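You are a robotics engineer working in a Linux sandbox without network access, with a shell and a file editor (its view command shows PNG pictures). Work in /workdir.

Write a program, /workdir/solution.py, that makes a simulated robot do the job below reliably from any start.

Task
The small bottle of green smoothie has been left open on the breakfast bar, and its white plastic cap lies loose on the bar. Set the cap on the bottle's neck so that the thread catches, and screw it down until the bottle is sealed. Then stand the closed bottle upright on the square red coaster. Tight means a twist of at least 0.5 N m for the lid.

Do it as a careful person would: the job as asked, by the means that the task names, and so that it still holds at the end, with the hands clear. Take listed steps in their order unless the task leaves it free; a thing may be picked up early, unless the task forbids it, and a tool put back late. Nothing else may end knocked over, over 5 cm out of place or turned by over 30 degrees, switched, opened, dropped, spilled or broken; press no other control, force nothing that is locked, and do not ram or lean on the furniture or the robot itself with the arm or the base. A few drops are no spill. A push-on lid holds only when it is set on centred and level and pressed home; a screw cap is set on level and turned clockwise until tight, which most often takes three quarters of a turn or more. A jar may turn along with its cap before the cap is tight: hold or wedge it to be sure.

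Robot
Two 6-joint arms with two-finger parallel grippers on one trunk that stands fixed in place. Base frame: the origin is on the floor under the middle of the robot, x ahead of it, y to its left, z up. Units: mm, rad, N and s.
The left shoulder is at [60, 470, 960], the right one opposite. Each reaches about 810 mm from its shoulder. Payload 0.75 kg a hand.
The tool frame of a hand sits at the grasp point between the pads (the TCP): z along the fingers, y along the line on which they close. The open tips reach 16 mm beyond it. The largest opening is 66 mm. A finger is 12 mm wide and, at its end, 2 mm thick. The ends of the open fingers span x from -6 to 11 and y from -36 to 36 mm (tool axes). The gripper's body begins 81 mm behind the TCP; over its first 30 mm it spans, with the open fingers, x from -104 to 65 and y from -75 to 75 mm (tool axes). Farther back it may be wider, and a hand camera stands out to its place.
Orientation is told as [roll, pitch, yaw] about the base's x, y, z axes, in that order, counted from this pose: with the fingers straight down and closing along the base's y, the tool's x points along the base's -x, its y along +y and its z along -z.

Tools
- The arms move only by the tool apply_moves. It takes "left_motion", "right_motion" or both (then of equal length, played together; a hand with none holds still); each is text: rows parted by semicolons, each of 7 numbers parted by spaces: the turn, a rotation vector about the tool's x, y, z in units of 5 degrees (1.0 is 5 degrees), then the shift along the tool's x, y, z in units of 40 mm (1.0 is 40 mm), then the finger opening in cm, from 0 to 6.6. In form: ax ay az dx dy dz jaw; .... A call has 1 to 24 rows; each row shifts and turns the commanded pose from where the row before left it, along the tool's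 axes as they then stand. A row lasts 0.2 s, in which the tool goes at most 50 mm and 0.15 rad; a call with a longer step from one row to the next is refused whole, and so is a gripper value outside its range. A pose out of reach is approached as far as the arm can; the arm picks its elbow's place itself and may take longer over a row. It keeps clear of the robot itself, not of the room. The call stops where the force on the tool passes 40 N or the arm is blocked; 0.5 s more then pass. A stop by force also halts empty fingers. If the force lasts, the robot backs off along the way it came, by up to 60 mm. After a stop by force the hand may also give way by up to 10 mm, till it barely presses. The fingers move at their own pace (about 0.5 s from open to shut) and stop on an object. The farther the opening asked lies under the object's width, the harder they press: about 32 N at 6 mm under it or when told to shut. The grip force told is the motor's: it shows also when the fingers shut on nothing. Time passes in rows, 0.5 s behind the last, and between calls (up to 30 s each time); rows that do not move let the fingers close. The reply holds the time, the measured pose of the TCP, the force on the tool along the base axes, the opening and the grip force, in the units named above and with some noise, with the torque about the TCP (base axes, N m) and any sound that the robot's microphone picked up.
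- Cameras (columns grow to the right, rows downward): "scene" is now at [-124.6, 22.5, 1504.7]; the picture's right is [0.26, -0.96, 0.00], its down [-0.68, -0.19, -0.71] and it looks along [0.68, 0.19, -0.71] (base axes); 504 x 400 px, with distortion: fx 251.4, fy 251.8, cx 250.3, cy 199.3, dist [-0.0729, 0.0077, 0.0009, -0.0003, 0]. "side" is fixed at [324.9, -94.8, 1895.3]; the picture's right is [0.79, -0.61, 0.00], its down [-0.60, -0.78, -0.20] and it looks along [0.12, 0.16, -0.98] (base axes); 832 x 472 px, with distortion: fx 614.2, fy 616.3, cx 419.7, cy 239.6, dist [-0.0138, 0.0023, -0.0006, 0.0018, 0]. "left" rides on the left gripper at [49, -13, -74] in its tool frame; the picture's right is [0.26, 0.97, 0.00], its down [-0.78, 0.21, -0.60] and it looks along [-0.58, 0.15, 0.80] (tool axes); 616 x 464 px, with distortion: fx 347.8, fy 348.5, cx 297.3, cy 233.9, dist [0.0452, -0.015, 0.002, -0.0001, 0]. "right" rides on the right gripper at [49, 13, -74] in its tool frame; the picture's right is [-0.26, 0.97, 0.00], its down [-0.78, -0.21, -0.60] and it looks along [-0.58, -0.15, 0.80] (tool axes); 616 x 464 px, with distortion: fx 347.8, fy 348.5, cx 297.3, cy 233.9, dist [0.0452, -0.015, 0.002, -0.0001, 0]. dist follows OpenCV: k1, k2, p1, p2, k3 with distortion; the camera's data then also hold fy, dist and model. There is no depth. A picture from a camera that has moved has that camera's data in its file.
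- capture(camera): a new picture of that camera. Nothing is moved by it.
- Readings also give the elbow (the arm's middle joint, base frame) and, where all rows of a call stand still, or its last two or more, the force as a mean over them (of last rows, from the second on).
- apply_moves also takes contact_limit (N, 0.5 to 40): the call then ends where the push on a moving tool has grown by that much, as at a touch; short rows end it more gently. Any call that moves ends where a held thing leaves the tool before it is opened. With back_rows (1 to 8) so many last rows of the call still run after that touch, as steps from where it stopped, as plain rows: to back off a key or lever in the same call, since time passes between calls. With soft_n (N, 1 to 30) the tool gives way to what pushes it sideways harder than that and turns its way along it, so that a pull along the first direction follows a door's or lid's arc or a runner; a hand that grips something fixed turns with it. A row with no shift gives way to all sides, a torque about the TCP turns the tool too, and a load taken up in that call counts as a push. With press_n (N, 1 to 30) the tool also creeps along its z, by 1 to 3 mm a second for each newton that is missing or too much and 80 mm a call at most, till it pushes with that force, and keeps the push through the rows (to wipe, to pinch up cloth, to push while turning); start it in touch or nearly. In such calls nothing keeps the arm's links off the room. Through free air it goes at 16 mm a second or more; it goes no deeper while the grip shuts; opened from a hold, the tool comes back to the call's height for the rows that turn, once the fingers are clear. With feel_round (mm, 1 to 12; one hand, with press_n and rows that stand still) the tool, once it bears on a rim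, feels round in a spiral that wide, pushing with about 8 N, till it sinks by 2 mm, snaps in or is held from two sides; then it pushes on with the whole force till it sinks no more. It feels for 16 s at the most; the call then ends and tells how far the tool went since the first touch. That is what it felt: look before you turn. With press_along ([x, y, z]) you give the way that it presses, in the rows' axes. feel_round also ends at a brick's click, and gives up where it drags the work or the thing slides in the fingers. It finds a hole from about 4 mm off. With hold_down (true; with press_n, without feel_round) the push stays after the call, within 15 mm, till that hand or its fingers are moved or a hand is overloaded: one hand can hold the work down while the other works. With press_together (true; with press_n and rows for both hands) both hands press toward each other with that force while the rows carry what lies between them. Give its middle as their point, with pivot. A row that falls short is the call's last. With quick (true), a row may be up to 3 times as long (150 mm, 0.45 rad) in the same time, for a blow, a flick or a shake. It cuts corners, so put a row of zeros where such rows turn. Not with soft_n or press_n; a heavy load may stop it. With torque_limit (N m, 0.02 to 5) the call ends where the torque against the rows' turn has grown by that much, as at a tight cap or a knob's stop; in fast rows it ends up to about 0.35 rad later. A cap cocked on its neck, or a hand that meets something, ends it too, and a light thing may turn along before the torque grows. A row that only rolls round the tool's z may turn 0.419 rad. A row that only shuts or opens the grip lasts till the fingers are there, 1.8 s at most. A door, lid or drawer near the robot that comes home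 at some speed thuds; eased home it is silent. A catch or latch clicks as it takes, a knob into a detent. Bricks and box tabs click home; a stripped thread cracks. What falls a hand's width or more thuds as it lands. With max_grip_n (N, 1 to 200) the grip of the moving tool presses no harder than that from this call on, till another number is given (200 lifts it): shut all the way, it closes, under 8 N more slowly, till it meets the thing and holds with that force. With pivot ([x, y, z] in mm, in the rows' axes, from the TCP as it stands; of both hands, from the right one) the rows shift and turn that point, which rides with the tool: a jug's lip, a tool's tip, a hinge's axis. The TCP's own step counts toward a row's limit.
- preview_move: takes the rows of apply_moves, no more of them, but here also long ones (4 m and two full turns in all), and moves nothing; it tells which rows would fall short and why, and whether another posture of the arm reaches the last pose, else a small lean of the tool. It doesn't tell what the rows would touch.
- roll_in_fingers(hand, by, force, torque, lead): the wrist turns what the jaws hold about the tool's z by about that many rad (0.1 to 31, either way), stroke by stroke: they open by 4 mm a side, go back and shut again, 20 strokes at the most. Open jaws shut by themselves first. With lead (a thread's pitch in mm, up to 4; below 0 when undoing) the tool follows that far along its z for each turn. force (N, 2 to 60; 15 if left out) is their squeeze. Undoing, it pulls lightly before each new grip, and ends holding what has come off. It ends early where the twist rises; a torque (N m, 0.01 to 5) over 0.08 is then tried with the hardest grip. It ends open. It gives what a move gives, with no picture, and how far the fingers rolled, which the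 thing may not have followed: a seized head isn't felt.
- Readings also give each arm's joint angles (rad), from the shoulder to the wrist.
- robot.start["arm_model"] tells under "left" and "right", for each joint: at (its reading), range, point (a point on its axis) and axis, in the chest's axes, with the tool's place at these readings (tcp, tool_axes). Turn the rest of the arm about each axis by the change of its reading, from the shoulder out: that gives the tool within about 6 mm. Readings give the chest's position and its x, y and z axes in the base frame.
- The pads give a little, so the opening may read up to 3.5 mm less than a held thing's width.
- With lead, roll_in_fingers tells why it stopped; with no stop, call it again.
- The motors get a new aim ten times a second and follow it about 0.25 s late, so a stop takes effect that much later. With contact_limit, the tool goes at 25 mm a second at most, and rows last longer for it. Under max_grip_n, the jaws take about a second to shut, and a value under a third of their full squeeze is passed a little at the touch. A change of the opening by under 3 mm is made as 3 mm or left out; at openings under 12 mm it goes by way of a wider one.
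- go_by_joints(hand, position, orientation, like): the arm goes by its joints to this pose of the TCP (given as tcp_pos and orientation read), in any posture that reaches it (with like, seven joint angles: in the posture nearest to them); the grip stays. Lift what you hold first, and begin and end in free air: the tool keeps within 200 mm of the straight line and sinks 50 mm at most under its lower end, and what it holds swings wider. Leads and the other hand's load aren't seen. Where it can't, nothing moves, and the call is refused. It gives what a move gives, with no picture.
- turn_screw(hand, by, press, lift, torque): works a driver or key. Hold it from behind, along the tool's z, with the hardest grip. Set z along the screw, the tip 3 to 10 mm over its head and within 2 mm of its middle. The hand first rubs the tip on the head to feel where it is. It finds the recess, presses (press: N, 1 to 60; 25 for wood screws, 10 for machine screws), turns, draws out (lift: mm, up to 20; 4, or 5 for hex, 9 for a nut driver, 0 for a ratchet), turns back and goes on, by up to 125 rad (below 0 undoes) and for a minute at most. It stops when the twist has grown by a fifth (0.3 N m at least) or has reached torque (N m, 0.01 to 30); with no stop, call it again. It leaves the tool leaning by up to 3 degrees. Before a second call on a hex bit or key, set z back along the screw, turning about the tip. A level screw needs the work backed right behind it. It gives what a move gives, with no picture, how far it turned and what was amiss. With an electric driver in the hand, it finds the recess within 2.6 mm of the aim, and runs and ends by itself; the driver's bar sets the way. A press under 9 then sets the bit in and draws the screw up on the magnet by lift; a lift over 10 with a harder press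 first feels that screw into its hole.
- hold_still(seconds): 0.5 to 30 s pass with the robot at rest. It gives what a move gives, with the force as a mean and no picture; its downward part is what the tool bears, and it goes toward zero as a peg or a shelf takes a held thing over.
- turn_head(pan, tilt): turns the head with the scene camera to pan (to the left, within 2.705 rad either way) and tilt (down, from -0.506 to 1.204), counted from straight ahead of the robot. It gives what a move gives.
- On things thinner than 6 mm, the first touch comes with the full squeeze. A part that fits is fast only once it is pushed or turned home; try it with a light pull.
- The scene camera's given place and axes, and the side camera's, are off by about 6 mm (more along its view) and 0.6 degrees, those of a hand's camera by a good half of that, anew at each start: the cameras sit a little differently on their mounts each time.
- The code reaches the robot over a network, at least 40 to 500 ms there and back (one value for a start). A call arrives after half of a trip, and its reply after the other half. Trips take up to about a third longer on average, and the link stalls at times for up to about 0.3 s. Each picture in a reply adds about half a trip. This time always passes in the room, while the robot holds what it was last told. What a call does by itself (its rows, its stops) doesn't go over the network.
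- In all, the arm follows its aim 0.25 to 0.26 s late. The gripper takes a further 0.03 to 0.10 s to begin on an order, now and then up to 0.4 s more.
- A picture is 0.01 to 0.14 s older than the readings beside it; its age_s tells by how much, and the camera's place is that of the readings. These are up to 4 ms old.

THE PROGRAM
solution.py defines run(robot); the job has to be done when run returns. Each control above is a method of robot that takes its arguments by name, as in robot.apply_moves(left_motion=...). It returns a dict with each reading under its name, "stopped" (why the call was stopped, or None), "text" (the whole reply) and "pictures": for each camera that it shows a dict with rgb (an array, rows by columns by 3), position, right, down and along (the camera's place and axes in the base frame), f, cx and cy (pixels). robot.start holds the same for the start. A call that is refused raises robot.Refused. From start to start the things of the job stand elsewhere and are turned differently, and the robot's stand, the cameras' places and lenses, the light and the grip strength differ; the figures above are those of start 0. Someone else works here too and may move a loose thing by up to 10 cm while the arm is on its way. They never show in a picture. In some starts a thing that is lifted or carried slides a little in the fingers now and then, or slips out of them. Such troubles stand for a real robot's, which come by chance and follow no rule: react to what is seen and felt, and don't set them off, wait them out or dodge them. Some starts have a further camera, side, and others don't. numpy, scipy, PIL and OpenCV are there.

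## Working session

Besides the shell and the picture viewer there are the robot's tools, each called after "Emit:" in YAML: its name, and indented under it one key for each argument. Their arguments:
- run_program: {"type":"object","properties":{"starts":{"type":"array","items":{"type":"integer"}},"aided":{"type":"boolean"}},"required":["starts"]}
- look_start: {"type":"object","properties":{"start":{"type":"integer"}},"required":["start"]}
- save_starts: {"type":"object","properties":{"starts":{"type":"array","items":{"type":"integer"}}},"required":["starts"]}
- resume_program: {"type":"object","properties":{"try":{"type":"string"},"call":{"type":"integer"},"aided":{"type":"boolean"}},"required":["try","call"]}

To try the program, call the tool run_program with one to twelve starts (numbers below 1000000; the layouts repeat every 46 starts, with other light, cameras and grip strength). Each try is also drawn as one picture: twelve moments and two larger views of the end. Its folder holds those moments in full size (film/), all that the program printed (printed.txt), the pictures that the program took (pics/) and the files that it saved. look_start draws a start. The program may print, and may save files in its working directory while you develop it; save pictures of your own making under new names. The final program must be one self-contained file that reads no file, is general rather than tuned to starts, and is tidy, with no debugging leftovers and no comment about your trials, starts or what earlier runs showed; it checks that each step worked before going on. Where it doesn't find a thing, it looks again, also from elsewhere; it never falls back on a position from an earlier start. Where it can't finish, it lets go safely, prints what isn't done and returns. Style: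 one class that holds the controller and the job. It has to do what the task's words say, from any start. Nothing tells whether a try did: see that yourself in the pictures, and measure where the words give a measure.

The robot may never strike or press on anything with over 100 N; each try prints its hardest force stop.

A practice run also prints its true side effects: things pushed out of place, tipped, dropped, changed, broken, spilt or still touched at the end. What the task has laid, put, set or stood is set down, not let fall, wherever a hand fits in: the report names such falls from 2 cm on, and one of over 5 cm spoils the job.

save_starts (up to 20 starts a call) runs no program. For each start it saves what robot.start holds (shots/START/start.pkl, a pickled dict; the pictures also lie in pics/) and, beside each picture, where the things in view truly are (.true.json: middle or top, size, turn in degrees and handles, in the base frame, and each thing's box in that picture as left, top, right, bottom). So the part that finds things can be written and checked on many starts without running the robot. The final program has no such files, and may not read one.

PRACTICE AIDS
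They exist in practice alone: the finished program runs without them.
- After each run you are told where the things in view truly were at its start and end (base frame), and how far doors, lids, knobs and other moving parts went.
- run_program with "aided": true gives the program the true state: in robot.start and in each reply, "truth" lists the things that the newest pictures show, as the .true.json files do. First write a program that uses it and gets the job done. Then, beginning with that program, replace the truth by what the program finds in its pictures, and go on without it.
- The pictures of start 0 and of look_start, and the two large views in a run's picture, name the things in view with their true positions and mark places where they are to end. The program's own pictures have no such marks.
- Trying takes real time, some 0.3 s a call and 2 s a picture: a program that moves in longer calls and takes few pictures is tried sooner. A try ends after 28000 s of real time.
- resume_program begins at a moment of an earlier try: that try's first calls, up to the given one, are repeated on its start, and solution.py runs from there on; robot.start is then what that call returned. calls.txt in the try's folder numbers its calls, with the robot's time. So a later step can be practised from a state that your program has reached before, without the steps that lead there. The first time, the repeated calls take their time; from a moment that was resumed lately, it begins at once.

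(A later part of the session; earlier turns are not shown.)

```bash
cd /workdir && cat src/20_calib.py src/30_see.py
```

```text
    # ---------------------------------------------------------------- pictures and calibration

    def look(self, camera, learn=True):
        """Takes a picture. A hand's picture also refines the calibration."""
        view = self.make_view(camera, self.robot.capture(camera=camera)["pictures"][camera])
        if learn and camera in HANDS:
            self.learn_from(view)
        return view

    def make_view(self, camera, picture):
        axes = np.array([picture["right"], picture["down"], picture["along"]], float).T
        view = SimpleNamespace(
            camera=camera, rgb=np.asarray(picture["rgb"], np.float32),
            place=np.array(picture["position"], float), axes=Rotation.from_matrix(axes).as_matrix(),
            lens=np.array([[picture["f"], 0, picture["cx"]],
                           [0, picture.get("fy", picture["f"]), picture["cy"]], [0, 0, 1]], float),
            dist=np.array(picture.get("dist", np.zeros(5)), float),
            hidden=np.zeros(picture["rgb"].shape[:2], bool))
        if camera in HANDS:
            view.read, view.tool = (view.place, view.axes), self.reading(camera)
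            view.lines = self.joint_lines(camera, *view.tool)
            view.place, view.axes = self.camera_pose(view, self.flaws[camera])
            view.hidden |= self.finger_mask(view)
        else:
            view.place += self.scene_shift
        for hand in HANDS:
            if hand != camera:
                view.hidden |= self.arm_mask(view, hand)
        return view

    def finger_mask(self, view):
        """Where a hand's own fingers may be in its picture."""
        place, axes = self.tool(view.camera)
        half = self.state[view.camera + "_opening"] / 2
        corners = np.array([(x, half + y, z)
                            for z, xs, ys in ((19, (-9, 12), (-4, 7)), (-35, (-20, 24), (-5, 27)),
                                              (-60, (-25, 30), (-5, 27)))
                            for x in xs for y in ys])
        return silhouette(view, place + corners @ axes.T) | silhouette(view, place + (corners * [1, -1, 1]) @ axes.T)

    def arm_mask(self, view, hand):
        """Where an arm may be in another camera's picture."""
        mask = np.zeros(view.rgb.shape[:2], bool)
        for centre, radius in zip(*self.balls(hand, *self.tool(hand))):
            way = unit(centre - view.place)
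            if way @ view.axes[:, 2] > 0.45:
                mask |= silhouette(view, solid([(0.0, radius + 12)], centre, way))
        return mask

    def camera_pose(self, view, flaws):
        spin, shift = self.distortion(flaws, view.lines)
        place, axes = view.read
        return spin @ (place + axes @ flaws[9:12]) + shift, spin @ axes @ turn(flaws[12:15])

    def stone(self, view):
        """The cells of the map at which a picture shows the bar's dark, mottled stone."""
        points = at(GRID, self.bar)
        pixels = project(view, points)
        seen = (sample(~view.hidden, pixels) > 0.99) & (unit(view.place - points)[..., 2] > 0.33)
        flat = sample(cv2.GaussianBlur(view.rgb, (0, 0), 0.5), pixels)
        shade = np.log(flat[..., 0] + 10)
        across, along = np.gradient(cv2.GaussianBlur(shade, (0, 0), 0.8) - cv2.GaussianBlur(shade, (0, 0), 2.5))
        a, b, c = (cv2.GaussianBlur(part, (0, 0), 1.5) for part in (across ** 2, across * along, along ** 2))
        grain = np.sqrt(np.maximum((a + c) / 2 - np.hypot((a - c) / 2, b), 0))
        mottled = seen & (cv2.medianBlur(np.clip(1e4 * grain, 0, 255).astype(np.uint8), 9) > 60)
        colour = cv2.GaussianBlur(flat, (0, 0), 1.5) + 10
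        dark = mottled & (colour.max(axis=2) < 150)
        if dark.sum() < 500:
            return np.zeros(dark.shape, np.uint8)
        tones = np.log(colour / np.median(colour[dark], axis=0))
        mask = mottled & (tones.max(axis=2) < 0.52) & (np.ptp(tones, axis=2) < 0.24)
        return cv2.morphologyEx(cv2.morphologyEx(mask.astype(np.uint8), cv2.MORPH_CLOSE, disc(5)),
                                cv2.MORPH_OPEN, disc(12))

    def stone_marks(self, view):
        """Distinct spots of the bar's pattern, found in the picture as seen from straight above."""
        corner = view.place[:2] + 200 * unit(view.axes[:2, 2]) - 300
        points = at(corner + np.stack(np.meshgrid(np.arange(600), np.arange(600)), -1), self.bar)
        shade = cv2.GaussianBlur(np.log(sample(view.rgb[..., 0], project(view, points)) + 8), (0, 0), 1.0)
        shade -= cv2.GaussianBlur(shade, (0, 0), 10)
        shade /= np.sqrt(cv2.GaussianBlur(shade * shade, (0, 0), 12) + 0.004)
        spots, looks = cv2.SIFT_create(1500, contrastThreshold=0.03).detectAndCompute(
            np.clip(128 + 55 * shade, 0, 255).astype(np.uint8),
            on_map(cv2.erode(self.stone(view), disc(5)), points))
        if len(spots) < 20:
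            return None
        places = at(corner + [spot.pt for spot in spots], self.bar)
        offsets = view.place - places
        blur = np.hypot(0.2, 0.3 * dot(offsets, offsets) / (view.lens[0, 0] * offsets[:, 2]))
        return SimpleNamespace(places=places, rays=rays(view, project(view, places)), looks=looks, blur=blur)

    def learn_from(self, view):
        """Pairs the view's marks with those of earlier views and fits the arms' flaws anew."""
        view.marks = marks = self.stone_marks(view)
        if marks is None:
            return
        middle = marks.places.mean(axis=0)
        nearest = np.argsort([length(other.marks.places.mean(axis=0) - middle) for other in self.views])
        known = len(self.pairs)
        for hand in HANDS:
            for index in [index for index in nearest if self.views[index].camera == hand][:4]:
                other = self.views[index].marks
                mine, theirs = self.match(marks, other).T
                if len(mine):
                    self.pairs.append(np.c_[np.full(len(mine), len(self.views)), np.full(len(mine), index),
                                            marks.rays[mine], other.rays[theirs],
                                            np.hypot(marks.blur[mine], other.blur[theirs])])
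        self.views.append(view)
        if len(self.pairs) > known:
            self.fit_flaws()

    def match(self, marks, other):
        """Index pairs of marks that show the same spot of the bar."""
        matches = np.array([(best.queryIdx, best.trainIdx)
                            for best, second in cv2.BFMatcher().knnMatch(marks.looks, other.looks, k=2)
                            if best.distance < 0.8 * second.distance], int).reshape(-1, 2)
        matches = matches[length(marks.places[matches[:, 0]] - other.places[matches[:, 1]]) < 120]
        if len(matches) >= 15:
            _, agree = cv2.findHomography(marks.places[matches[:, 0], :2], other.places[matches[:, 1], :2],
                                          cv2.RANSAC, 1.5)
            if agree is not None and agree.sum() >= 15:
                return self.random.permutation(matches[agree.ravel() > 0])[:40]
        return matches[:0]

    def fit_flaws(self):
        """Fits joint offsets, the arms' and cameras' mounts and the bar's height to all paired marks."""
        pairs = np.concatenate(self.pairs)
        spread = np.r_[np.tile([0.02, 0.01, 0.01, 0.05, 0.05, 0.05, 3, 3, 3, 3, 3, 5, 0.006, 0.006, 0.006], 2), 10]
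        centre = np.r_[np.zeros(30), BAR_HEIGHT]

        def unpack(scaled):
            values = centre + scaled * spread
            return {"left": values[:15], "right": values[15:30]}, values[30]

        def misfit(scaled):
            flaws, bar = unpack(scaled)
            poses = [self.camera_pose(view, flaws[view.camera]) for view in self.views]
            places, axes = np.array([pose[0] for pose in poses]), np.array([pose[1] for pose in poses])
            spots = []
            for index, ways in ((pairs[:, 0].astype(int), pairs[:, 2:5]), (pairs[:, 1].astype(int), pairs[:, 5:8])):
                ways = np.einsum("nij,nj->ni", axes[index], ways)
                spots.append(places[index, :2] + ways[:, :2] * ((bar - places[index, 2]) / ways[:, 2])[:, None])
            gaps = (spots[0] - spots[1]) / pairs[:, 8:]
            gaps /= (1 + dot(gaps, gaps) / 4)[:, None] ** 0.25
            return np.r_[0.3 * gaps.ravel(), scaled]

        guess = (np.r_[self.flaws["left"], self.flaws["right"], self.bar] - centre) / spread
        self.flaws, self.bar = unpack(least_squares(misfit, guess, method="lm", ftol=1e-4, max_nfev=600).x)
        for view in self.views:
            view.place, view.axes = self.camera_pose(view, self.flaws[view.camera])


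    # ---------------------------------------------------------------- finding things

    @staticmethod
    def shade(view, colour):
        """How much each pixel has of a colour, from 0 to 1."""
        red, green, blue = cv2.split(view.rgb)
        if colour == "lime":
            lime = np.minimum(green - blue, np.minimum(5 * (green - 0.94 * red), 4 * (red - 0.62 * green)))
            return np.clip(2 * lime / (green + 25), 0, 1)
        if colour == "red":
            return np.clip(2.5 * np.minimum(red - 1.35 * green, 4 * (blue - 0.6 * green)) / (red + 25), 0, 1)
        return view.rgb.min(axis=2) / 255

    @staticmethod
    def masked(view, hidden):
        """The same view with other pixels left out."""
        return SimpleNamespace(**{**vars(view), "hidden": np.broadcast_to(hidden, view.hidden.shape)})

    def edges(self, view, part, points, reach):
        """Looks for the rim of a part's colour within so many pixels of a convex body's outline.

        Returns a function that tells how far the rim lies from the outline of the same body elsewhere.
        """
        pixels = project(view, points)
        hull = cv2.convexHull(pixels.astype(np.float32), returnPoints=False).ravel()
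        after = np.roll(hull, -1)
        walked = np.r_[0, np.cumsum(length(pixels[after] - pixels[hull]))]
        stops = np.interp(np.linspace(0, walked[-1], RIM_POINTS, endpoint=False), walked, np.arange(len(walked)))
        first, second, mix = hull[stops.astype(int)], after[stops.astype(int)], (stops % 1)[:, None]
        spots = pixels[first] * (1 - mix) + pixels[second] * mix
        normals = unit((pixels[second] - pixels[first])[:, ::-1] * [1, -1])
        normals *= np.sign(dot(normals, spots - spots.mean(axis=0)))[:, None]
        offsets = np.arange(-reach - 1.5, reach + 1.6, 0.25)
        profiles = sample(cv2.GaussianBlur(self.shade(view, part.colour), (0, 0), 0.8),
                          spots[:, None] + offsets[:, None] * normals[:, None])
        drops = profiles[:, :-12] - profiles[:, 12:]
        found = offsets[6:-6][np.argmax(drops * (1 - 0.3 * (offsets[6:-6] / reach) ** 2), axis=1)]
        used = sample(~view.hidden, (spots + found[:, None] * normals)[None])[0] > 0.99
        if part.colour == "lime":
            # The neck breaks up its upper rim, and its lower rim isn't convex from below.
            upward = normals @ unit(project(view, points + UP) - pixels).mean(axis=0)
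            used &= (upward if view.place[2] > points[:, 2].max() else np.abs(upward)) < 0.6
        weak = drops.max(axis=1) < part.drop
        view.dbg.append(((spots + normals * found[:, None])[used & ~weak], pixels))  # DEBUG

        def gaps(moved):
            moved = project(view, moved)
            return np.where(weak, 99, dot(moved[first] * (1 - mix) + moved[second] * mix - spots, normals) - found)[used]

        return gaps

    def fit(self, view, parts, pose, guess, spread, reach):
        """Fits the outlines of parts that `pose` puts in place, from about `reach` mm off.

        Returns the pose's parameters and, for each part, the share of its outline that lies on a rim.
        """
        values = guess = np.array(guess, float)
        pixel = view.lens[0, 0] / length(pose(parts[0].outline, guess).mean(axis=0) - view.place)
        allowed = [max(1.5, pixel * part.within) for part in parts]
        for stage in reach * np.array([1, 0.6, 0.3, 0.15]):
            view.dbg = []  # DEBUG
            rims = [self.edges(view, part, pose(part.outline, values), max(2, pixel * max(stage, 1.5 * part.within)))
                    for part in parts]

            def gaps(trial):
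                return [rim(pose(part.outline, trial)) / scale for rim, part, scale in zip(rims, parts, allowed)]

            values = least_squares(lambda trial: np.concatenate([*gaps(trial), 1.5 * (trial - guess) / spread]),
                                   values, loss="cauchy", f_scale=max(stage / 4, 0.4), x_scale=spread).x
        return values, np.array([np.sum(np.abs(gap) < 1) / max(len(gap), RIM_POINTS / 4) for gap in gaps(values)])

    def fit_standing(self, view, parts, foot, spot, reach, angle=0.0):
        """Fits a thing that stands at this height. Returns its spot and how well its worst part shows, from 1 up."""
        values, shares = self.fit(view, parts, lambda points, v: points @ turn(v[2] * UP).T + at(v, foot),
                                  [*spot, angle], np.array([10.0, 10.0, 0.5]), reach)
        self.shares = shares  # DEBUG
        return values[:2], np.min(shares / [part.share for part in parts])

    def fit_cap(self, view, top, axis, hinge):
        """Fits the held cap near a supposed middle of its top and axis; it may have tipped about a hinge.

        Returns the middle, the axis and the share of its outline that shows.
        """
        axes = turn(np.cross(UP, axis))
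        view = self.masked(view, False)

        def fit(guess, give, reach):
            return self.fit(view, CAP_IN_HAND, lambda points, v: v[:3] + points @ (turn(v[3] * hinge) @ axes).T,
                            guess, np.array([4, 4, 4, give]), reach)

        rough = [fit([*top, tip], 0.001, 7.0) for tip in (0.0, -0.2, 0.2)]
        values, shares = max((fit(values, 0.15, 2.5) for values, _ in rough), key=lambda fit: fit[1].mean())
        if abs(values[3]) < 0.045:
            values, shares = rough[0]
        return values[:3], turn(values[3] * hinge) @ axis, shares.mean()

    def fit_neck(self, view, spot):
        """Fits the open bottle near a spot, from several starts, as the glass has rims like that of its ring."""
        parts, foot = LOOKS["open bottle"], self.foot("bottle")
        spot = self.fit_standing(view, parts, foot, spot, 6.0)[0]
        ahead = unit(spot - view.place[:2])
        fits = [self.fit(view, parts, lambda points, v: points + at(v, foot), spot + step * ahead, np.full(2, 10.0), 3.0)
                for step in np.arange(-6, 7, 2)]
        spot, shares = max(fits, key=lambda fit: fit[1] @ [0.4, 1.0])
        self.shares = shares  # DEBUG
        return spot, shares.min()

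    def label(self, hand):
        """The print on a held bottle, unrolled from its foot up with 2 rows to the mm."""
        view = self.look(hand, learn=False)
        place, axes = self.tool(hand)
        rises, angles = np.meshgrid(np.arange(-42, 16, 0.5), np.radians(np.arange(-42, 42)), indexing="ij")
        points = at(BOTTLE_RADIUS * np.stack([-np.cos(angles), np.sin(angles)], -1), rises) @ axes_of(0.0, SIDE_LEAN)
        pixels = project(view, place + points @ axes.T)
        grey = np.log(sample(cv2.GaussianBlur(view.rgb.sum(axis=2), (0, 0), 1.5), pixels) + 30)
        return cv2.GaussianBlur(grey, (0, 0), 1) - cv2.GaussianBlur(grey, (0, 0), 5)

    def contrast(self, view, part, foot):
        """For each cell, how plainly a view shows a part of a thing that stands there."""
        points = at(GRID, foot + part.outline[:, 2].mean())
        pixels = project(view, points)
        seen = (sample(~view.hidden, pixels) > 0.99) & (unit(view.place - points)[..., 2] > LOWEST_SIGHT)
        seen = (seen & (GRID[..., 0] < 850) & (np.abs(GRID[..., 1]) < 550)).astype(np.float32)
        flat = sample(self.shade(view, part.colour), pixels)

        def mean(cells, inner, outer):
            radii = CELL * length(np.indices(disc(outer).shape).T - len(disc(outer)) // 2)
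            band = ((radii >= inner) & (radii <= outer)).astype(np.float32)
            cover = cv2.filter2D(seen, -1, band / band.sum())
            return cv2.filter2D(cells * seen, -1, band / band.sum()) / np.maximum(cover, 0.01), cover

        inner, outer, beyond = part.radii
        inside, cover = mean(flat, inner, outer)
        scatter = np.sqrt(np.maximum(mean(flat * flat, inner, outer)[0] - inside * inside, 0))
        return (inside - part.evenness * scatter - mean(flat, beyond, beyond + 5)[0]) * (cover > 0.4)

    def find(self, view, look, foot, near=None):
        """The spot at which a view plainly shows a thing that stands at this height, or None."""
        parts = LOOKS[look]
        plain = np.array([self.contrast(view, part, foot) / part.contrast for part in parts])
        needed = 1.0 if near is None else np.interp(length(GRID - near), [15, 30, 130, 131], [0.4, 1, 1, 99])
        score = plain[-1] * (plain.min(axis=0) > needed)
        peaks = (score == ndimage.maximum_filter(score, 9)) & (score > 0)
        starts = [(10.0, angle) for angle in np.radians([0, 30, 60])] if look == "coaster" else [(4.0, 0.0)]
        spots = list(GRID[peaks][np.argsort(-score[peaks])[:3]])
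        if JUICE is parts[0]:
            spots += [self.fit_standing(view, [JUICE], foot, spot, 10.0)[0] for spot in spots[:1]]
        fits = [self.fit_standing(view, parts, foot, spot, *start) for spot in spots for start in starts]
        self.tried = [([on_map(p, spot) * q.contrast for p, q in zip(plain, parts)], 0, spot, q) for spot, q in fits]  # DEBUG
        score = ndimage.maximum_filter(score, 5)
        return max((fit for fit in fits if fit[1] > 1 and on_map(score, fit[0]) > 0),
                   key=lambda fit: fit[1] * on_map(score, fit[0]), default=[None])[0]

    def note(self, view, name):
        """Notes where a view shows a thing, and for the bottle whether it is capped. Tells if it is shown."""
        looks, foot = [name], self.foot(name)
        # From afar, a loose cap behind the neck looks much like one on it.
        trusted = self.capped or view.camera in HANDS
        if name == "bottle":
            looks = ["capped bottle", "open bottle"][:1 if self.sealed else 2][::1 if trusted else -1]
        elif "bottle" in self.spots:
            bottle = solid(BOTTLE_SHAPE, at(self.spots["bottle"], self.foot("bottle")))
            view = self.masked(view, view.hidden | silhouette(view, bottle))
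        for look in looks:
            spot = self.find(view, look, foot, self.spots.get(name))
            if spot is not None:
                self.spots[name] = spot
                if name == "bottle":
                    white = on_map(self.contrast(view, CAP_ON_NECK, foot), spot) > CAP_ON_NECK.contrast
                    self.capped = look == "capped bottle" or bool(trusted and white)
                return True
        return False

    def foot(self, name):
        """The height at which a thing stands."""
        if name == "bottle" and "bottle" in self.spots and "coaster" in self.spots:
            return self.bar + COASTER_HEIGHT * (self.off_coaster() < COASTER_SIDE / 2)
        return self.bar

    def off_coaster(self):
        """How far the bottle is from the coaster's middle."""
        return length(self.spots["bottle"] - self.spots["coaster"])

    def bulk(self, name):
        """Points on a cylinder round a thing."""
        radius, height = {**BULK, "coaster": (64.0, COASTER_HEIGHT)}[name]
        return solid([(0.0, radius + 4), (height + 4, radius + 4)], at(self.spots[name], self.bar))
```

```bash
cd /workdir && cat src/40_plan.py; cat dev.py dv.sh build.sh sm.py ed.py mkinj.py inj.py
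```

```text
    # ---------------------------------------------------------------- the room round the arms

    def map_bar(self):
        """Maps what stands on the bar: a place is free if some picture shows stone behind it."""
        scene = self.scene
        stone = self.stone(scene)
        inland = self.inland(stone)
        known = np.any([np.zeros_like(scene.hidden)] + [silhouette(scene, self.bulk(name)) for name in self.spots], 0)
        stone |= (sample(known, project(scene, at(GRID, self.bar))) > 0.5) | (inland < 20)
        heights = np.where(inland > 0, TALLEST, 0.0)
        for view, free in [(scene, stone)] + [(view, self.stone(view)) for view in self.views[:10]]:
            free = cv2.erode(free, disc(5))
            for level in np.arange(0, min(TALLEST, view.place[2] - self.bar - 40), VOXEL):
                heights[(self.shadow(view, free, level) > 0) & (heights > level)] = level
        heights = cv2.morphologyEx(heights, cv2.MORPH_OPEN, disc(6))
        self.bare = np.minimum(CELL * ndimage.distance_transform_edt(heights == 0), inland)
        stride = round(VOXEL / CELL)
        columns = ndimage.maximum_filter(heights, stride)[::stride, ::stride, None]
        free = (np.arange(0, TALLEST + 150, VOXEL) > columns) | (columns == 0)
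        self.clearance = VOXEL * ndimage.distance_transform_edt(free)
        self.heights = heights  # DEBUG

    def inland(self, stone):
        """For each cell, how far it lies inside the bar's near and left edges."""
        count, labels = cv2.connectedComponents(stone)
        if count < 2:
            raise RuntimeError("the bar isn't seen")
        top = labels == 1 + np.argmax(np.bincount(labels.ravel())[1:])
        columns, rows = np.flatnonzero(top.any(axis=0)), np.flatnonzero(top.any(axis=1))
        depths = []
        for rim, inward in ((GRID[top.argmax(axis=0)[columns], columns], [1, 0]),
                            (GRID[rows, -1 - top[:, ::-1].argmax(axis=1)[rows]], [0, -1])):
            starts, ends = rim[self.random.integers(len(rim), size=(2, 300))]
            normals = unit((ends - starts)[:, ::-1] * [1, -1])
            normals *= np.sign(normals @ inward)[:, None]
            near = np.abs(dot(rim - starts[:, None], normals[:, None])) < 4
            best = np.argmax(near.sum(axis=1) * (normals @ inward > 0.8))
            # The rim of the top's slab looks like more of the top from outside.
            outside = max((starts[best] - self.scene.place[:2]) @ normals[best], 0)
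            depths.append((GRID - starts[best]) @ normals[best] - outside * SLAB / (self.scene.place[2] - self.bar))
        return np.min(depths, axis=0)

    def shadow(self, view, cells, level):
        """For each cell, what a map holds where the camera looks through it at this level over the bar."""
        scale = (view.place[2] - self.bar) / (view.place[2] - self.bar - level)
        row, column = (view.place[:2] - GRID[0, 0]) / CELL * (1 - scale)
        return cv2.warpAffine(cells, np.array([[scale, 0, column], [0, scale, row]]), cells.shape[::-1],
                              flags=cv2.WARP_INVERSE_MAP | cv2.INTER_NEAREST)

    def balls(self, hand, place, axes, load=None):
        """Centres and radii of balls that cover an arm. The fingers and their load come first."""
        arm = self.posture(hand, place, axes)
        finger = FINGER_BALLS + [0, 5 * OPEN, 0, 0]
        balls = np.r_[finger, finger * [1, -1, 1, 1], LOAD_BALLS[load], HAND_BALLS]
        centres = [place[..., None, :] + balls[:, :3] @ np.swapaxes(axes, -1, -2)]
        for start, end in ((arm.wrist, arm.elbow), (arm.elbow, self.shoulder[hand])):
            centres.append(start[..., None, :] + (end - start)[..., None, :] * np.linspace(0, 0.85, 7)[:, None])
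        return np.concatenate(centres, axis=-2), np.r_[balls[:, 3], np.full(14, ARM_RADIUS)]

    def gap(self, hand, points, spots, other=None):
        """How far points lie from the clutter, from things at these spots and from the other arm."""
        index = np.moveaxis((points - [*GRID[0, 0], self.bar]) / VOXEL, -1, 0)
        gap = ndimage.map_coordinates(self.clearance, index, order=1, mode="nearest")
        for name in spots.keys() & BULK.keys():
            radius, height = BULK[name]
            gap = np.minimum(gap, np.hypot(np.maximum(length(points[..., :2] - spots[name]) - radius, 0),
                                           np.maximum(points[..., 2] - self.bar - height - LIFT * self.lifted, 0)))
        centres, radii = self.balls(OTHER[hand], *(other or self.tool(OTHER[hand])))
        return np.minimum(gap, (cdist(points.reshape(-1, 3), centres) - radii).min(axis=1).reshape(gap.shape))

    def room(self, hand, frame, touch=None, spots=None, other=None):
        """How many mm a frame has to spare from the joints' limits and from all that the arm mustn't meet.

        The fingers may come near the thing named by `touch`, and near the bar then. `spots` and `other`
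        suppose other places for the things and another frame for the other hand.
        """
        if spots is None:
            spots = {name: spot for name, spot in self.spots.items() if name != self.load[hand]}
        frame = np.broadcast_arrays(frame[0], frame[1][..., 0])[0], frame[1]
        arm = self.posture(hand, *frame)
        centres, radii = self.balls(hand, *frame, self.load[hand])
        tips = 2 * len(FINGER_BALLS) + len(LOAD_BALLS[self.load[hand]])
        untouched = {name: spot for name, spot in spots.items() if name != touch}
        gaps = np.concatenate([self.gap(hand, centres[..., :tips, :], untouched, other),
                               self.gap(hand, centres[..., tips:, :], spots, other)], -1) - radii
        heights = (centres[..., 2] - self.bar - radii)[..., tips if touch else 0:]
        return least([gaps.min(axis=-1) - 8, 2 * heights.min(axis=-1) - 12, arm.slack - 28,
                      150 * (arm.bend - 0.27), 150 * (2.12 - arm.bend),
                      150 * (2.85 - np.abs(arm.twist)), 150 * (2.9 - np.abs(arm.roll))])

    def route(self, hand, places, axes, touch):
        """The best way from the first frame to the second, by way of the others, and the room that it lacks."""
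        first, second = np.triu_indices(len(places), 1)
        ways = between((places[first], axes[first]), (places[second], axes[second]),
                       np.linspace(0, 1, 40 if len(places) == 2 else 18))
        wanted = 20.0
        for end in (0, 1):
            there = self.room(hand, (places[end], axes[end]), touch)
            wanted = np.minimum(wanted, there - 2 + 0.1 * length(ways[0] - places[end]))
        arm = self.posture(hand, *ways)
        flips = np.abs(np.diff([arm.twist, arm.roll])).max(axis=(0, 2)) > 1
        lacks, costs = np.zeros((2, len(places), len(places)))
        lacks[first, second] = np.maximum(wanted - self.room(hand, ways, touch), 0).max(axis=1) + 100 * flips
        spins = length(turn_of(axes[first] @ np.swapaxes(axes[second], -1, -2)))
        costs[first, second] = 40 + length(places[first] - places[second]) + 100 * spins
        before = dijkstra(costs + 20 * lacks + 5 * lacks ** 2, directed=False, indices=0, return_predecessors=True)[1]
        stops = [1]
        while stops[0] != 0:
            stops.insert(0, before[stops[0]])
        return [(places[stop], axes[stop]) for stop in stops[1:]], (lacks + lacks.T)[stops[:-1], stops[1:]].max()

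    def way(self, hand, goal):
        """Frames that lead to a goal clear of everything. A carried bottle stays upright and low over the bar."""
        start = self.tool(hand)
        touch = "bottle" if self.load[hand] == "bottle" else None
        ends = np.array([start[0], goal[0]]), np.array([start[1], goal[1]])
        best = self.route(hand, *ends, touch)
        for scatter in (50, 90, 130):
            if best[1] < 3:
                break
            places, axes = between(start, goal, self.random.uniform(0, 1, 600))
            if touch:
                places += at(self.random.normal(0, scatter, (600, 2)), 0)
                axes = turn(self.random.normal(0, 0.4, (600, 1)) * UP) @ axes
                rooms = np.minimum(self.room(hand, (places, axes), touch), on_map(self.bare, places) - 25)
            else:
                places += self.random.normal([0, 0, scatter / 2], scatter, (600, 3))
                axes = turn(self.random.normal(0, scatter / 250, (600, 3))) @ axes
                rooms = self.room(hand, (places, axes))
            vias = np.argsort(-np.minimum(rooms, 24), kind="stable")[:28]
            best = min(best, self.route(hand, np.r_[ends[0], places[vias]], np.r_[ends[1], axes[vias]], touch),
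                       key=lambda route: route[1])
        self.lack = best[1]  # DEBUG
        if best[1] > 22:
            raise RuntimeError(f"the {hand} hand finds no free way")
        return best[0]

    def travel(self, hand, goal):
        self.move(hand, self.way(hand, goal), 30.0)

    # ---------------------------------------------------------------- choosing hands, spots and frames

    def rest(self, hand):
        """A frame beside the arm's base, out of the way and out of the head's view."""
        return self.shoulder[hand] + [160, 70 * np.sign(self.shoulder[hand][1]), 200], FINGERS_DOWN

    def nearest_first(self, spot):
        return sorted(HANDS, key=lambda hand: length(spot - self.shoulder[hand][:2]))

    def vantage(self, hand, target, name=None, lean=0.3, swing=0.0, roll=0.0):
        """A frame above the things from which a hand's camera sees a point, near these wishes."""
        swings, leans = self.random.normal(0, 0.4, 2000), self.random.uniform(0, 1.1, 2000)
        ahead, distances = self.random.uniform(0.3, 0.8, 2000), self.random.uniform(170, 520, (2000, 1))
        axes = axes_of(self.bearing(hand, target) + swing + swings, leans, roll)
        sights = distances * (axes[..., 2] * np.cos(ahead)[:, None] - axes[..., 0] * np.sin(ahead)[:, None])
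        places = target - sights - axes @ CAMERA_PLACE
        others = {other: spot for other, spot in self.spots.items() if other != name}
        clear = self.gap(hand, target - sights[:, None] * np.linspace(0.25, 0.9, 8)[:, None], others).min(axis=1)
        rooms = least([self.room(hand, (places, axes)), places[:, 2] - self.bar - 165, np.full(2000, 24)])
        best = np.argmax(rooms + 0.5 * np.minimum(clear, 25) - 0.04 * distances[:, 0]
                         - 12 * np.abs(leans - lean) - 8 * np.abs(swings) - 60 * np.maximum(leans + ahead - 0.9, 0))
        if rooms[best] < 0:
            raise RuntimeError(f"the {hand} hand finds no place to look from")
        return places[best], axes[best]

    @staticmethod
    def side_frame(spot, foot, heading, back=0.0, lean=SIDE_LEAN):
        """The frame that holds the bottle from the side, or stands back from it."""
        way = np.stack([np.cos(heading), np.sin(heading)], -1)
        return at(spot - back * way, foot + SIDE_HEIGHT), axes_of(heading, lean)

    @staticmethod
    def cap_frame(spot, foot, heading, lean):
        """The frame that pinches the cap, with the fingertips just over its lower rim."""
        axes = axes_of(heading, lean)
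        return at(spot, foot + 3.5 + 6 * np.cos(lean) + 7 * np.sin(lean)) - axes @ PINCH, axes

    def side_room(self, hand, spot):
        """For each heading, the room that a hand has to come up to the bottle at a spot and lift it."""
        return least([self.room(hand, self.side_frame(spot, self.bar + rise, HEADINGS, back), "bottle",
                                {**self.spots, "bottle": spot}, self.rest(OTHER[hand]))
                      for back, rise in ((0, 0), (0, LIFT), (40, 0), (80, 0))])

    def carry_plan(self, hand, spot):
        """The best headings for a hand to take the bottle and to stand it at a spot."""
        sides = [np.sign(self.posture(hand, *self.side_frame(place, self.bar, HEADINGS)).twist)
                 for place in (self.spots["bottle"], spot)]
        take, put = self.side_room(hand, self.spots["bottle"]), self.side_room(hand, spot)
        rooms = least(np.broadcast_arrays(take[:, None], put, 30)) - 999 * (sides[0][:, None] != sides[1])
        first, second = np.unravel_index(np.argmax(rooms - np.abs(HEADINGS[:, None] - HEADINGS)), rooms.shape)
        return SimpleNamespace(room=rooms[first, second], hand=hand, take=HEADINGS[first], put=HEADINGS[second])

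    def cap_plan(self, hand, spot):
        """The best lean and headings for a hand to take the cap and, given a spot, to set it on a bottle there."""
        leans = np.arange(0, 0.9 if spot is None else MOST_LEAN, np.radians(5))[:, None]
        spots = self.spots if spot is None else {**self.spots, "bottle": spot}
        rooms = []
        for name, foot in (("cap", self.bar), ("bottle", self.bar + CAP_SEAT))[:1 if spot is None else 2]:
            frames = [self.cap_frame(spots[name], foot + rise, HEADINGS, leans) for rise in (0, 40)]
            room = least([self.room(hand, frame, name, spots, self.rest(OTHER[hand])) for frame in frames])
            rooms.append(least([room, 0 * room + 30]) - 5 * np.abs(HEADINGS - self.bearing(hand, spots[name])))
        by_lean = least([room.max(axis=1) for room in rooms]) - 15 * np.abs(leans[:, 0] - 0.3)
        by_lean -= 20 * (leans[:, 0] > MOST_LEAN)
        best = np.argmax(by_lean)
        return SimpleNamespace(room=by_lean[best], hand=hand, lean=leans[best, 0],
                               take=HEADINGS[np.argmax(rooms[0][best])], put=HEADINGS[np.argmax(rooms[-1][best])])

    def turn_plan(self, hand, spot):
        """The best headings for one hand's strokes on the cap and for the other hand's hold."""
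        best = SimpleNamespace(room=-999)
        frames = [self.cap_frame(spot, self.bar + CAP_SEAT + rise, HEADINGS, 0.0) for rise in (0, 24)]
        if self.posture(hand, *frames[0]).slack.max() < 30:
            return best
        holds = self.side_room(OTHER[hand], spot)
        for index in np.argsort(-holds)[:6:2]:
            hold = self.side_frame(spot, self.bar, HEADINGS[index])
            rooms = least([self.room(hand, frame, "bottle", {**self.spots, "bottle": spot}, hold) for frame in frames])
            rooms = ndimage.minimum_filter1d(rooms, round(STROKE / np.diff(HEADINGS)[0]) + 1, mode="wrap")
            room = least([rooms.max(), holds[index], 30])
            if room > best.room:
                best = SimpleNamespace(room=room, hand=hand, hold=HEADINGS[index],
                                       start=HEADINGS[np.argmax(rooms)] + STROKE / 2)
        return best

    @staticmethod
    def best_plan(planner, spot):
        return max((planner(hand, spot) for hand in HANDS), key=lambda plan: plan.room)

    def free_spots(self, name):
        """Spots of the bar at which a thing stands clear of the edges and of all else."""
        spots = GRID[::6, ::6].reshape(-1, 2)
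        spots = spots[on_map(self.bare, spots) > 42]
        for other in self.spots.keys() - {name}:
            spots = spots[length(spots - self.spots[other]) > (105 if other == "coaster" else 85)]
        return spots

    def level_spot(self, hand):
        """The nearest spot at which the bottle that a hand carries doesn't come to stand on the coaster's rim."""
        place, axes = self.tool(hand)
        spots = np.r_[[self.spots["coaster"]], self.free_spots("bottle")]
        rooms = self.room(hand, (at(spots, place[2]), axes), "bottle")
        return spots[np.argmin(length(spots - place[:2]) - 10 * np.minimum(rooms, 0))]

    def best_spot(self, planners, needed):
        """The spot to which the bottle can be carried with most room for these plans, if that is enough."""
        spots = self.free_spots("bottle")
        reaches = np.array([length(spots - self.shoulder[hand][:2]) for hand in HANDS])
        spots = spots[(reaches.min(axis=0) < (485 if self.turn_plan in planners else 620)) & (reaches.max(axis=0) < 750)]
        best = None
        for spot in self.random.permutation(spots)[:80]:
            rooms = [on_map(self.bare, spot) - 32]
            for planner in [*planners, self.carry_plan]:
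                if least(rooms) > needed:
                    rooms.append(self.best_plan(planner, spot).room)
            if least(rooms) > needed:
                best, needed = spot, least(rooms)
        return best

    def work_spot(self):
        """Where the bottle should stand for what is to be done next, or None if it stands well."""
        choices = [[self.turn_plan]] if self.capped else [[self.turn_plan, self.cap_plan], [self.cap_plan]]
        for needed in (0.0, -8.0, -16.0):
            for planners in choices:
                if all(self.best_plan(planner, self.spots["bottle"]).room > needed - 4 for planner in planners):
                    return None
                spot = self.best_spot(planners, needed)
                if spot is not None:
                    return spot
        raise RuntimeError("there is no spot at which the hands can work on the bottle")


import pickle,time,traceback
np.set_printoptions(precision=2,suppress=True,linewidth=190)
NAMES={'cap':'lid','bottle':'smoothie bottle','coaster':'coaster'}
def map_picture(j):
    im=cv2.applyColorMap((255*np.sqrt(j.heights/300)).astype(np.uint8),cv2.COLORMAP_JET); im[j.heights==0]=0
    flat=sample(j.scene.rgb,project(j.scene,at(GRID,j.bar)))[...,::-1].astype(np.uint8)
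    im=np.where(j.heights[...,None]>0,im//2+flat//2,flat); im[(j.bare>40)&(j.bare<44)]=(0,255,0); im[(j.bare>0)&(j.bare<3)]=(255,255,255)
    im=np.ascontiguousarray(im)
    for n,p in j.spots.items(): cv2.circle(im,tuple(((p-GRID[0,0])/CELL)[::-1].astype(int)),4,(255,0,255),-1)
    return np.ascontiguousarray(im[::-1,::-1])
class Spy:
    limit=950
    def __init__(s,robot): s.r=robot; s.n=0; s.truth={}; s.start=robot.start; s.Refused=robot.Refused; s.calls=[]
    def __getattr__(s,k):
        def f(**a):
            if s.calls and s.calls[-1][3].get('time_s',0)>s.limit: raise TimeoutError('dev limit')
            s.n+=1; out=getattr(s.r,k)(**a)
            t=out.get('truth')
            if t and k=='capture':
                for x in (t if isinstance(t,list) else t.get('things',[])): s.truth[x['name']]=x
            s.calls.append((s.n,k,a,{q:v for q,v in out.items() if q not in('pictures',)}))
            return out
        return f
class Dev(CapJob):
    quiet=False
    def __init__(s,robot): s.log=[]; s.nd=0; s.lines=[]; super().__init__(Spy(robot))
    def make_view(s,camera,picture):
        s.log.append(dict(cam=camera,pic=picture,read={k:v for k,v in s.state.items() if k not in('pictures','text')},load=dict(s.load),truth=dict(s.robot.truth),call=s.robot.n,flaws={h:f.copy() for h,f in s.flaws.items()},bar=s.bar,spots=dict(s.spots)))
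        return super().make_view(camera,picture)
    def save(s):
        pickle.dump((s.robot.start,s.log),open('log.pkl','wb')); pickle.dump((s.flaws,s.bar,s.command,s.jaw),open('cal.pkl','wb')); pickle.dump(s.robot.calls,open('calls.pkl','wb'))
        open('say.txt','w').write('\n'.join(s.lines)+'\n')
    def say(s,*a):
        def f(x):
            if isinstance(x,SimpleNamespace): return ' '.join('%s=%s'%(k,v if isinstance(v,str) else '%.0f'%(v if k=='room' else np.degrees(v))) for k,v in vars(x).items())
            return '%.2f'%x if isinstance(x,float) else str(x)
        s.lines.append('c%d p%d %.0fs '%(s.robot.n,len(s.log)-1,s.state['time_s'])+' '.join(f(x) for x in a))
    def overflow(s,h,x):
        if np.abs(x).max()>0.002: s.say('overflow',h,100*x)
    def seen(s):
        t={x['name']:x for x in s.state.get('truth') or []}
        if 'lid' not in t or 'smoothie bottle' not in t: return ''
        b=t['smoothie bottle']; return 'T %s t%s b%.0f t%s'%(np.array(t['lid']['centre'])-b['centre']-[0,0,73],t['lid'].get('tilt'),b['centre'][2]-989,b.get('tilt'))
    def true(s,name):
        t=s.robot.truth.get(NAMES[name]); return None if t is None else np.array(t['centre'])
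    def travel(s,h,goal):
        super().travel(h,goal); s.say('travel',h,'lack %.0f'%s.lack,goal[0].round(),'err',(s.tool(h)[0]-goal[0]).round())
    def grip(s,h,opening,**k):
        r=super().grip(h,opening,**k); s.say('grip',h,opening,r,s.state[h+'_gripper_force'],s.tool(h)[0]); return r
    def settle(s,h,frame,*a,**k):
        n=s.robot.n; r=super().settle(h,frame,*a,**k); p,R=s.tool(h)
        s.say('settle',h,r,s.robot.n-n,p-frame[0],np.degrees(turn_of(R@frame[1].T)).round(1),s.state[h+'_contact_force']); return r
    def note(s,view,n):
        r=super().note(view,n)
        t=s.true(n); s.say('note',view.camera,n,s.spots[n] if r else 'NOT SEEN','capped' if s.capped else '','' if t is None or not r else 'err %s'%(s.spots[n]-t[:2]))
        return r
    def map_bar(s):
        super().map_bar(); s.nd+=1; cv2.imwrite('d%02d_map.png'%s.nd,map_picture(s)); s.say('map shift',s.scene_shift,'bar %.1f'%s.bar)
#!/bin/bash
cd /workdir; cat dev.py ${1:-exp.py} > tmp/x.py; ./build.sh tmp/x.py
#!/bin/bash
cd /workdir; cat src/*.py $1 > solution.py; python3 -m py_compile solution.py
import sys,glob,pickle,re,numpy as np
for d in sorted(glob.glob('runs/%s_*'%sys.argv[1]),key=lambda s:int(s.split('start')[1])):
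    L=open(d+'/say.txt').read().splitlines(); C=pickle.load(open(d+'/calls.pkl','rb'))
    tw=[l.split() for l in L if ' twist ' in l]; 
    ang=[int(t[4]) for t in tw]; tot=sum(a for a,b in zip(ang,ang[1:]+[0]) if b<=a)
    att=sum(1 for l in L if ' neck ' in l)
    z=None; tilt=0; fmax=0
    for c in C:
        T={x['name']:x for x in c[3].get('truth') or []}
        if 'lid' in T and 'smoothie bottle' in T: z=np.array(T['lid']['centre'])-T['smoothie bottle']['centre']
        if 'smoothie bottle' in T: tilt=max(tilt,T['smoothie bottle'].get('tilt',0))
        for h in ('left','right'): fmax=max(fmax,np.linalg.norm(c[3].get(h+'_contact_force',0)))
    snd=[(c[0],m) for c in C for m in re.findall(r'(?i)(thud\w*|crack\w*|click\w*)',c[3].get('text',''))]
    over=[float(l.split()[-1]) for l in L if 'over cap' in l]
    print(d[5:],'aims',att,'turn',tot,'tq',[t[5] for t in tw[-3:]],'lid',z,'tilt',tilt,'F %.0f'%fmax,'over',over,'carries',sum(' carry ' in l for l in L),snd[:4])
    for l in L:
        if 'SETBACK' in l: print('     ',l)
def sub(path,a,b):
    path='/workdir/'+path
    s=open(path).read(); assert s.count(a)==1,(path,a,s.count(a)); open(path,'w').write(s.replace(a,b))
def cut(path,a,b,new):
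    path='/workdir/'+path
    s=open(path).read(); i=s.index(a); k=len(s) if b is None else s.index(b,i); open(path,'w').write(s[:i]+new+s[k:])
import sys,pickle,glob,os
M=[]
for a in sys.argv[1:]:
    n,m=a.split(':'); f=sorted(glob.glob(f'runs/0*_start{int(n)%46}/log.pkl'))[-1]; st=pickle.load(open(f,'rb'))[0]
    M.append(([x for x in st['truth'] if x['name']=='smoothie bottle'][0]['centre'][:2],m))
open('tmp/inj.py','w').write(open('inj.py').read().replace('@@',repr(M))); os.system('./dv.sh tmp/inj.py'); print(M)
MODES=@@
class Inj(Dev):
    mode=None; stage=''; fired=False
    def fire(s,m):
        if s.mode==m and not s.fired: s.fired=True; s.say('INJECT',m); print('inject',m); return True
    def shift(s,name,d):
        a=np.random.default_rng(int(s.spots[name][0])).uniform(0,7); best=None
        for k in range(12):
            p=s.spots[name]+d*np.array([np.cos(a+k*.52),np.sin(a+k*.52)])
            sc=min([on_map(s.bare,p),60,(640-p[0])]+[length(p-q)-70 for n,q in s.spots.items() if n!=name])
            if best is None or sc>best[0]+3: best=sc,p
        s.say('shifted',best[1]-s.spots[name]); s.spots[name]=best[1]
    def slip(s,h):
        j=s.jaw[h]; s.grip(h,OPEN); s.grip(h,j)
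    def locate(s,h,name):
        super().locate(h,name)
        for m,n,d,st in (('capmoved','cap',60,None),('bottle70','bottle',70,None),('bottle25','bottle',25,None),('neck50','bottle',50,'set'),('coaster40','coaster',40,None),('coaster70','coaster',70,None),('coaster25','coaster',25,None)):
            if n==name and st in(None,s.stage) and s.fire(m): s.shift(n,d)
    def set_cap(s):
        s.stage='set'
        try: super().set_cap()
        finally: s.stage=''
    def travel(s,h,goal):
        if s.load[h]=='cap' and s.fire('droplow'): s.slip(h)
        if s.load[h]=='cap' and s.fire('dropmid'):
            w=s.way(h,goal); fr=[s.tool(h)]
            for f in w: fr+=steps(fr[-1],f)
            s.move(h,[f for f in fr[1:int(len(fr)*.7)]],30.); s.slip(h)
        super().travel(h,goal)
        if s.load[h]=='cap' and s.fire('drophigh'): s.slip(h)
    def descend(s,h,frame):
        for m,d in (('cocked3',3),('cocked6',6)):
            if s.load[h]=='cap' and s.fire(m):
                s.settle(h,(frame[0]+[d*.7,d*.7,11],frame[1])); s.slip(h)
        return super().descend(h,frame)
    def creep(s,h,frame,*a,**k):
        if k.get('within')==1.2 and s.fire('caplate'): frame=frame[0]+frame[1][:,1]*22,frame[1]
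        return super().creep(h,frame,*a,**k)
def run(robot):
    j=Inj(robot); lid=[x for x in robot.start['truth'] if x['name']=='smoothie bottle'][0]['centre']
    j.mode=min(MODES,key=lambda m:length(np.array(m[0])-lid[:2]))[1]
    try: j.work()
    except TimeoutError: print('dev limit')
    except Exception: print(traceback.format_exc()[-900:])
    finally: j.save(); print('t %.0f'%j.state['time_s'])
```

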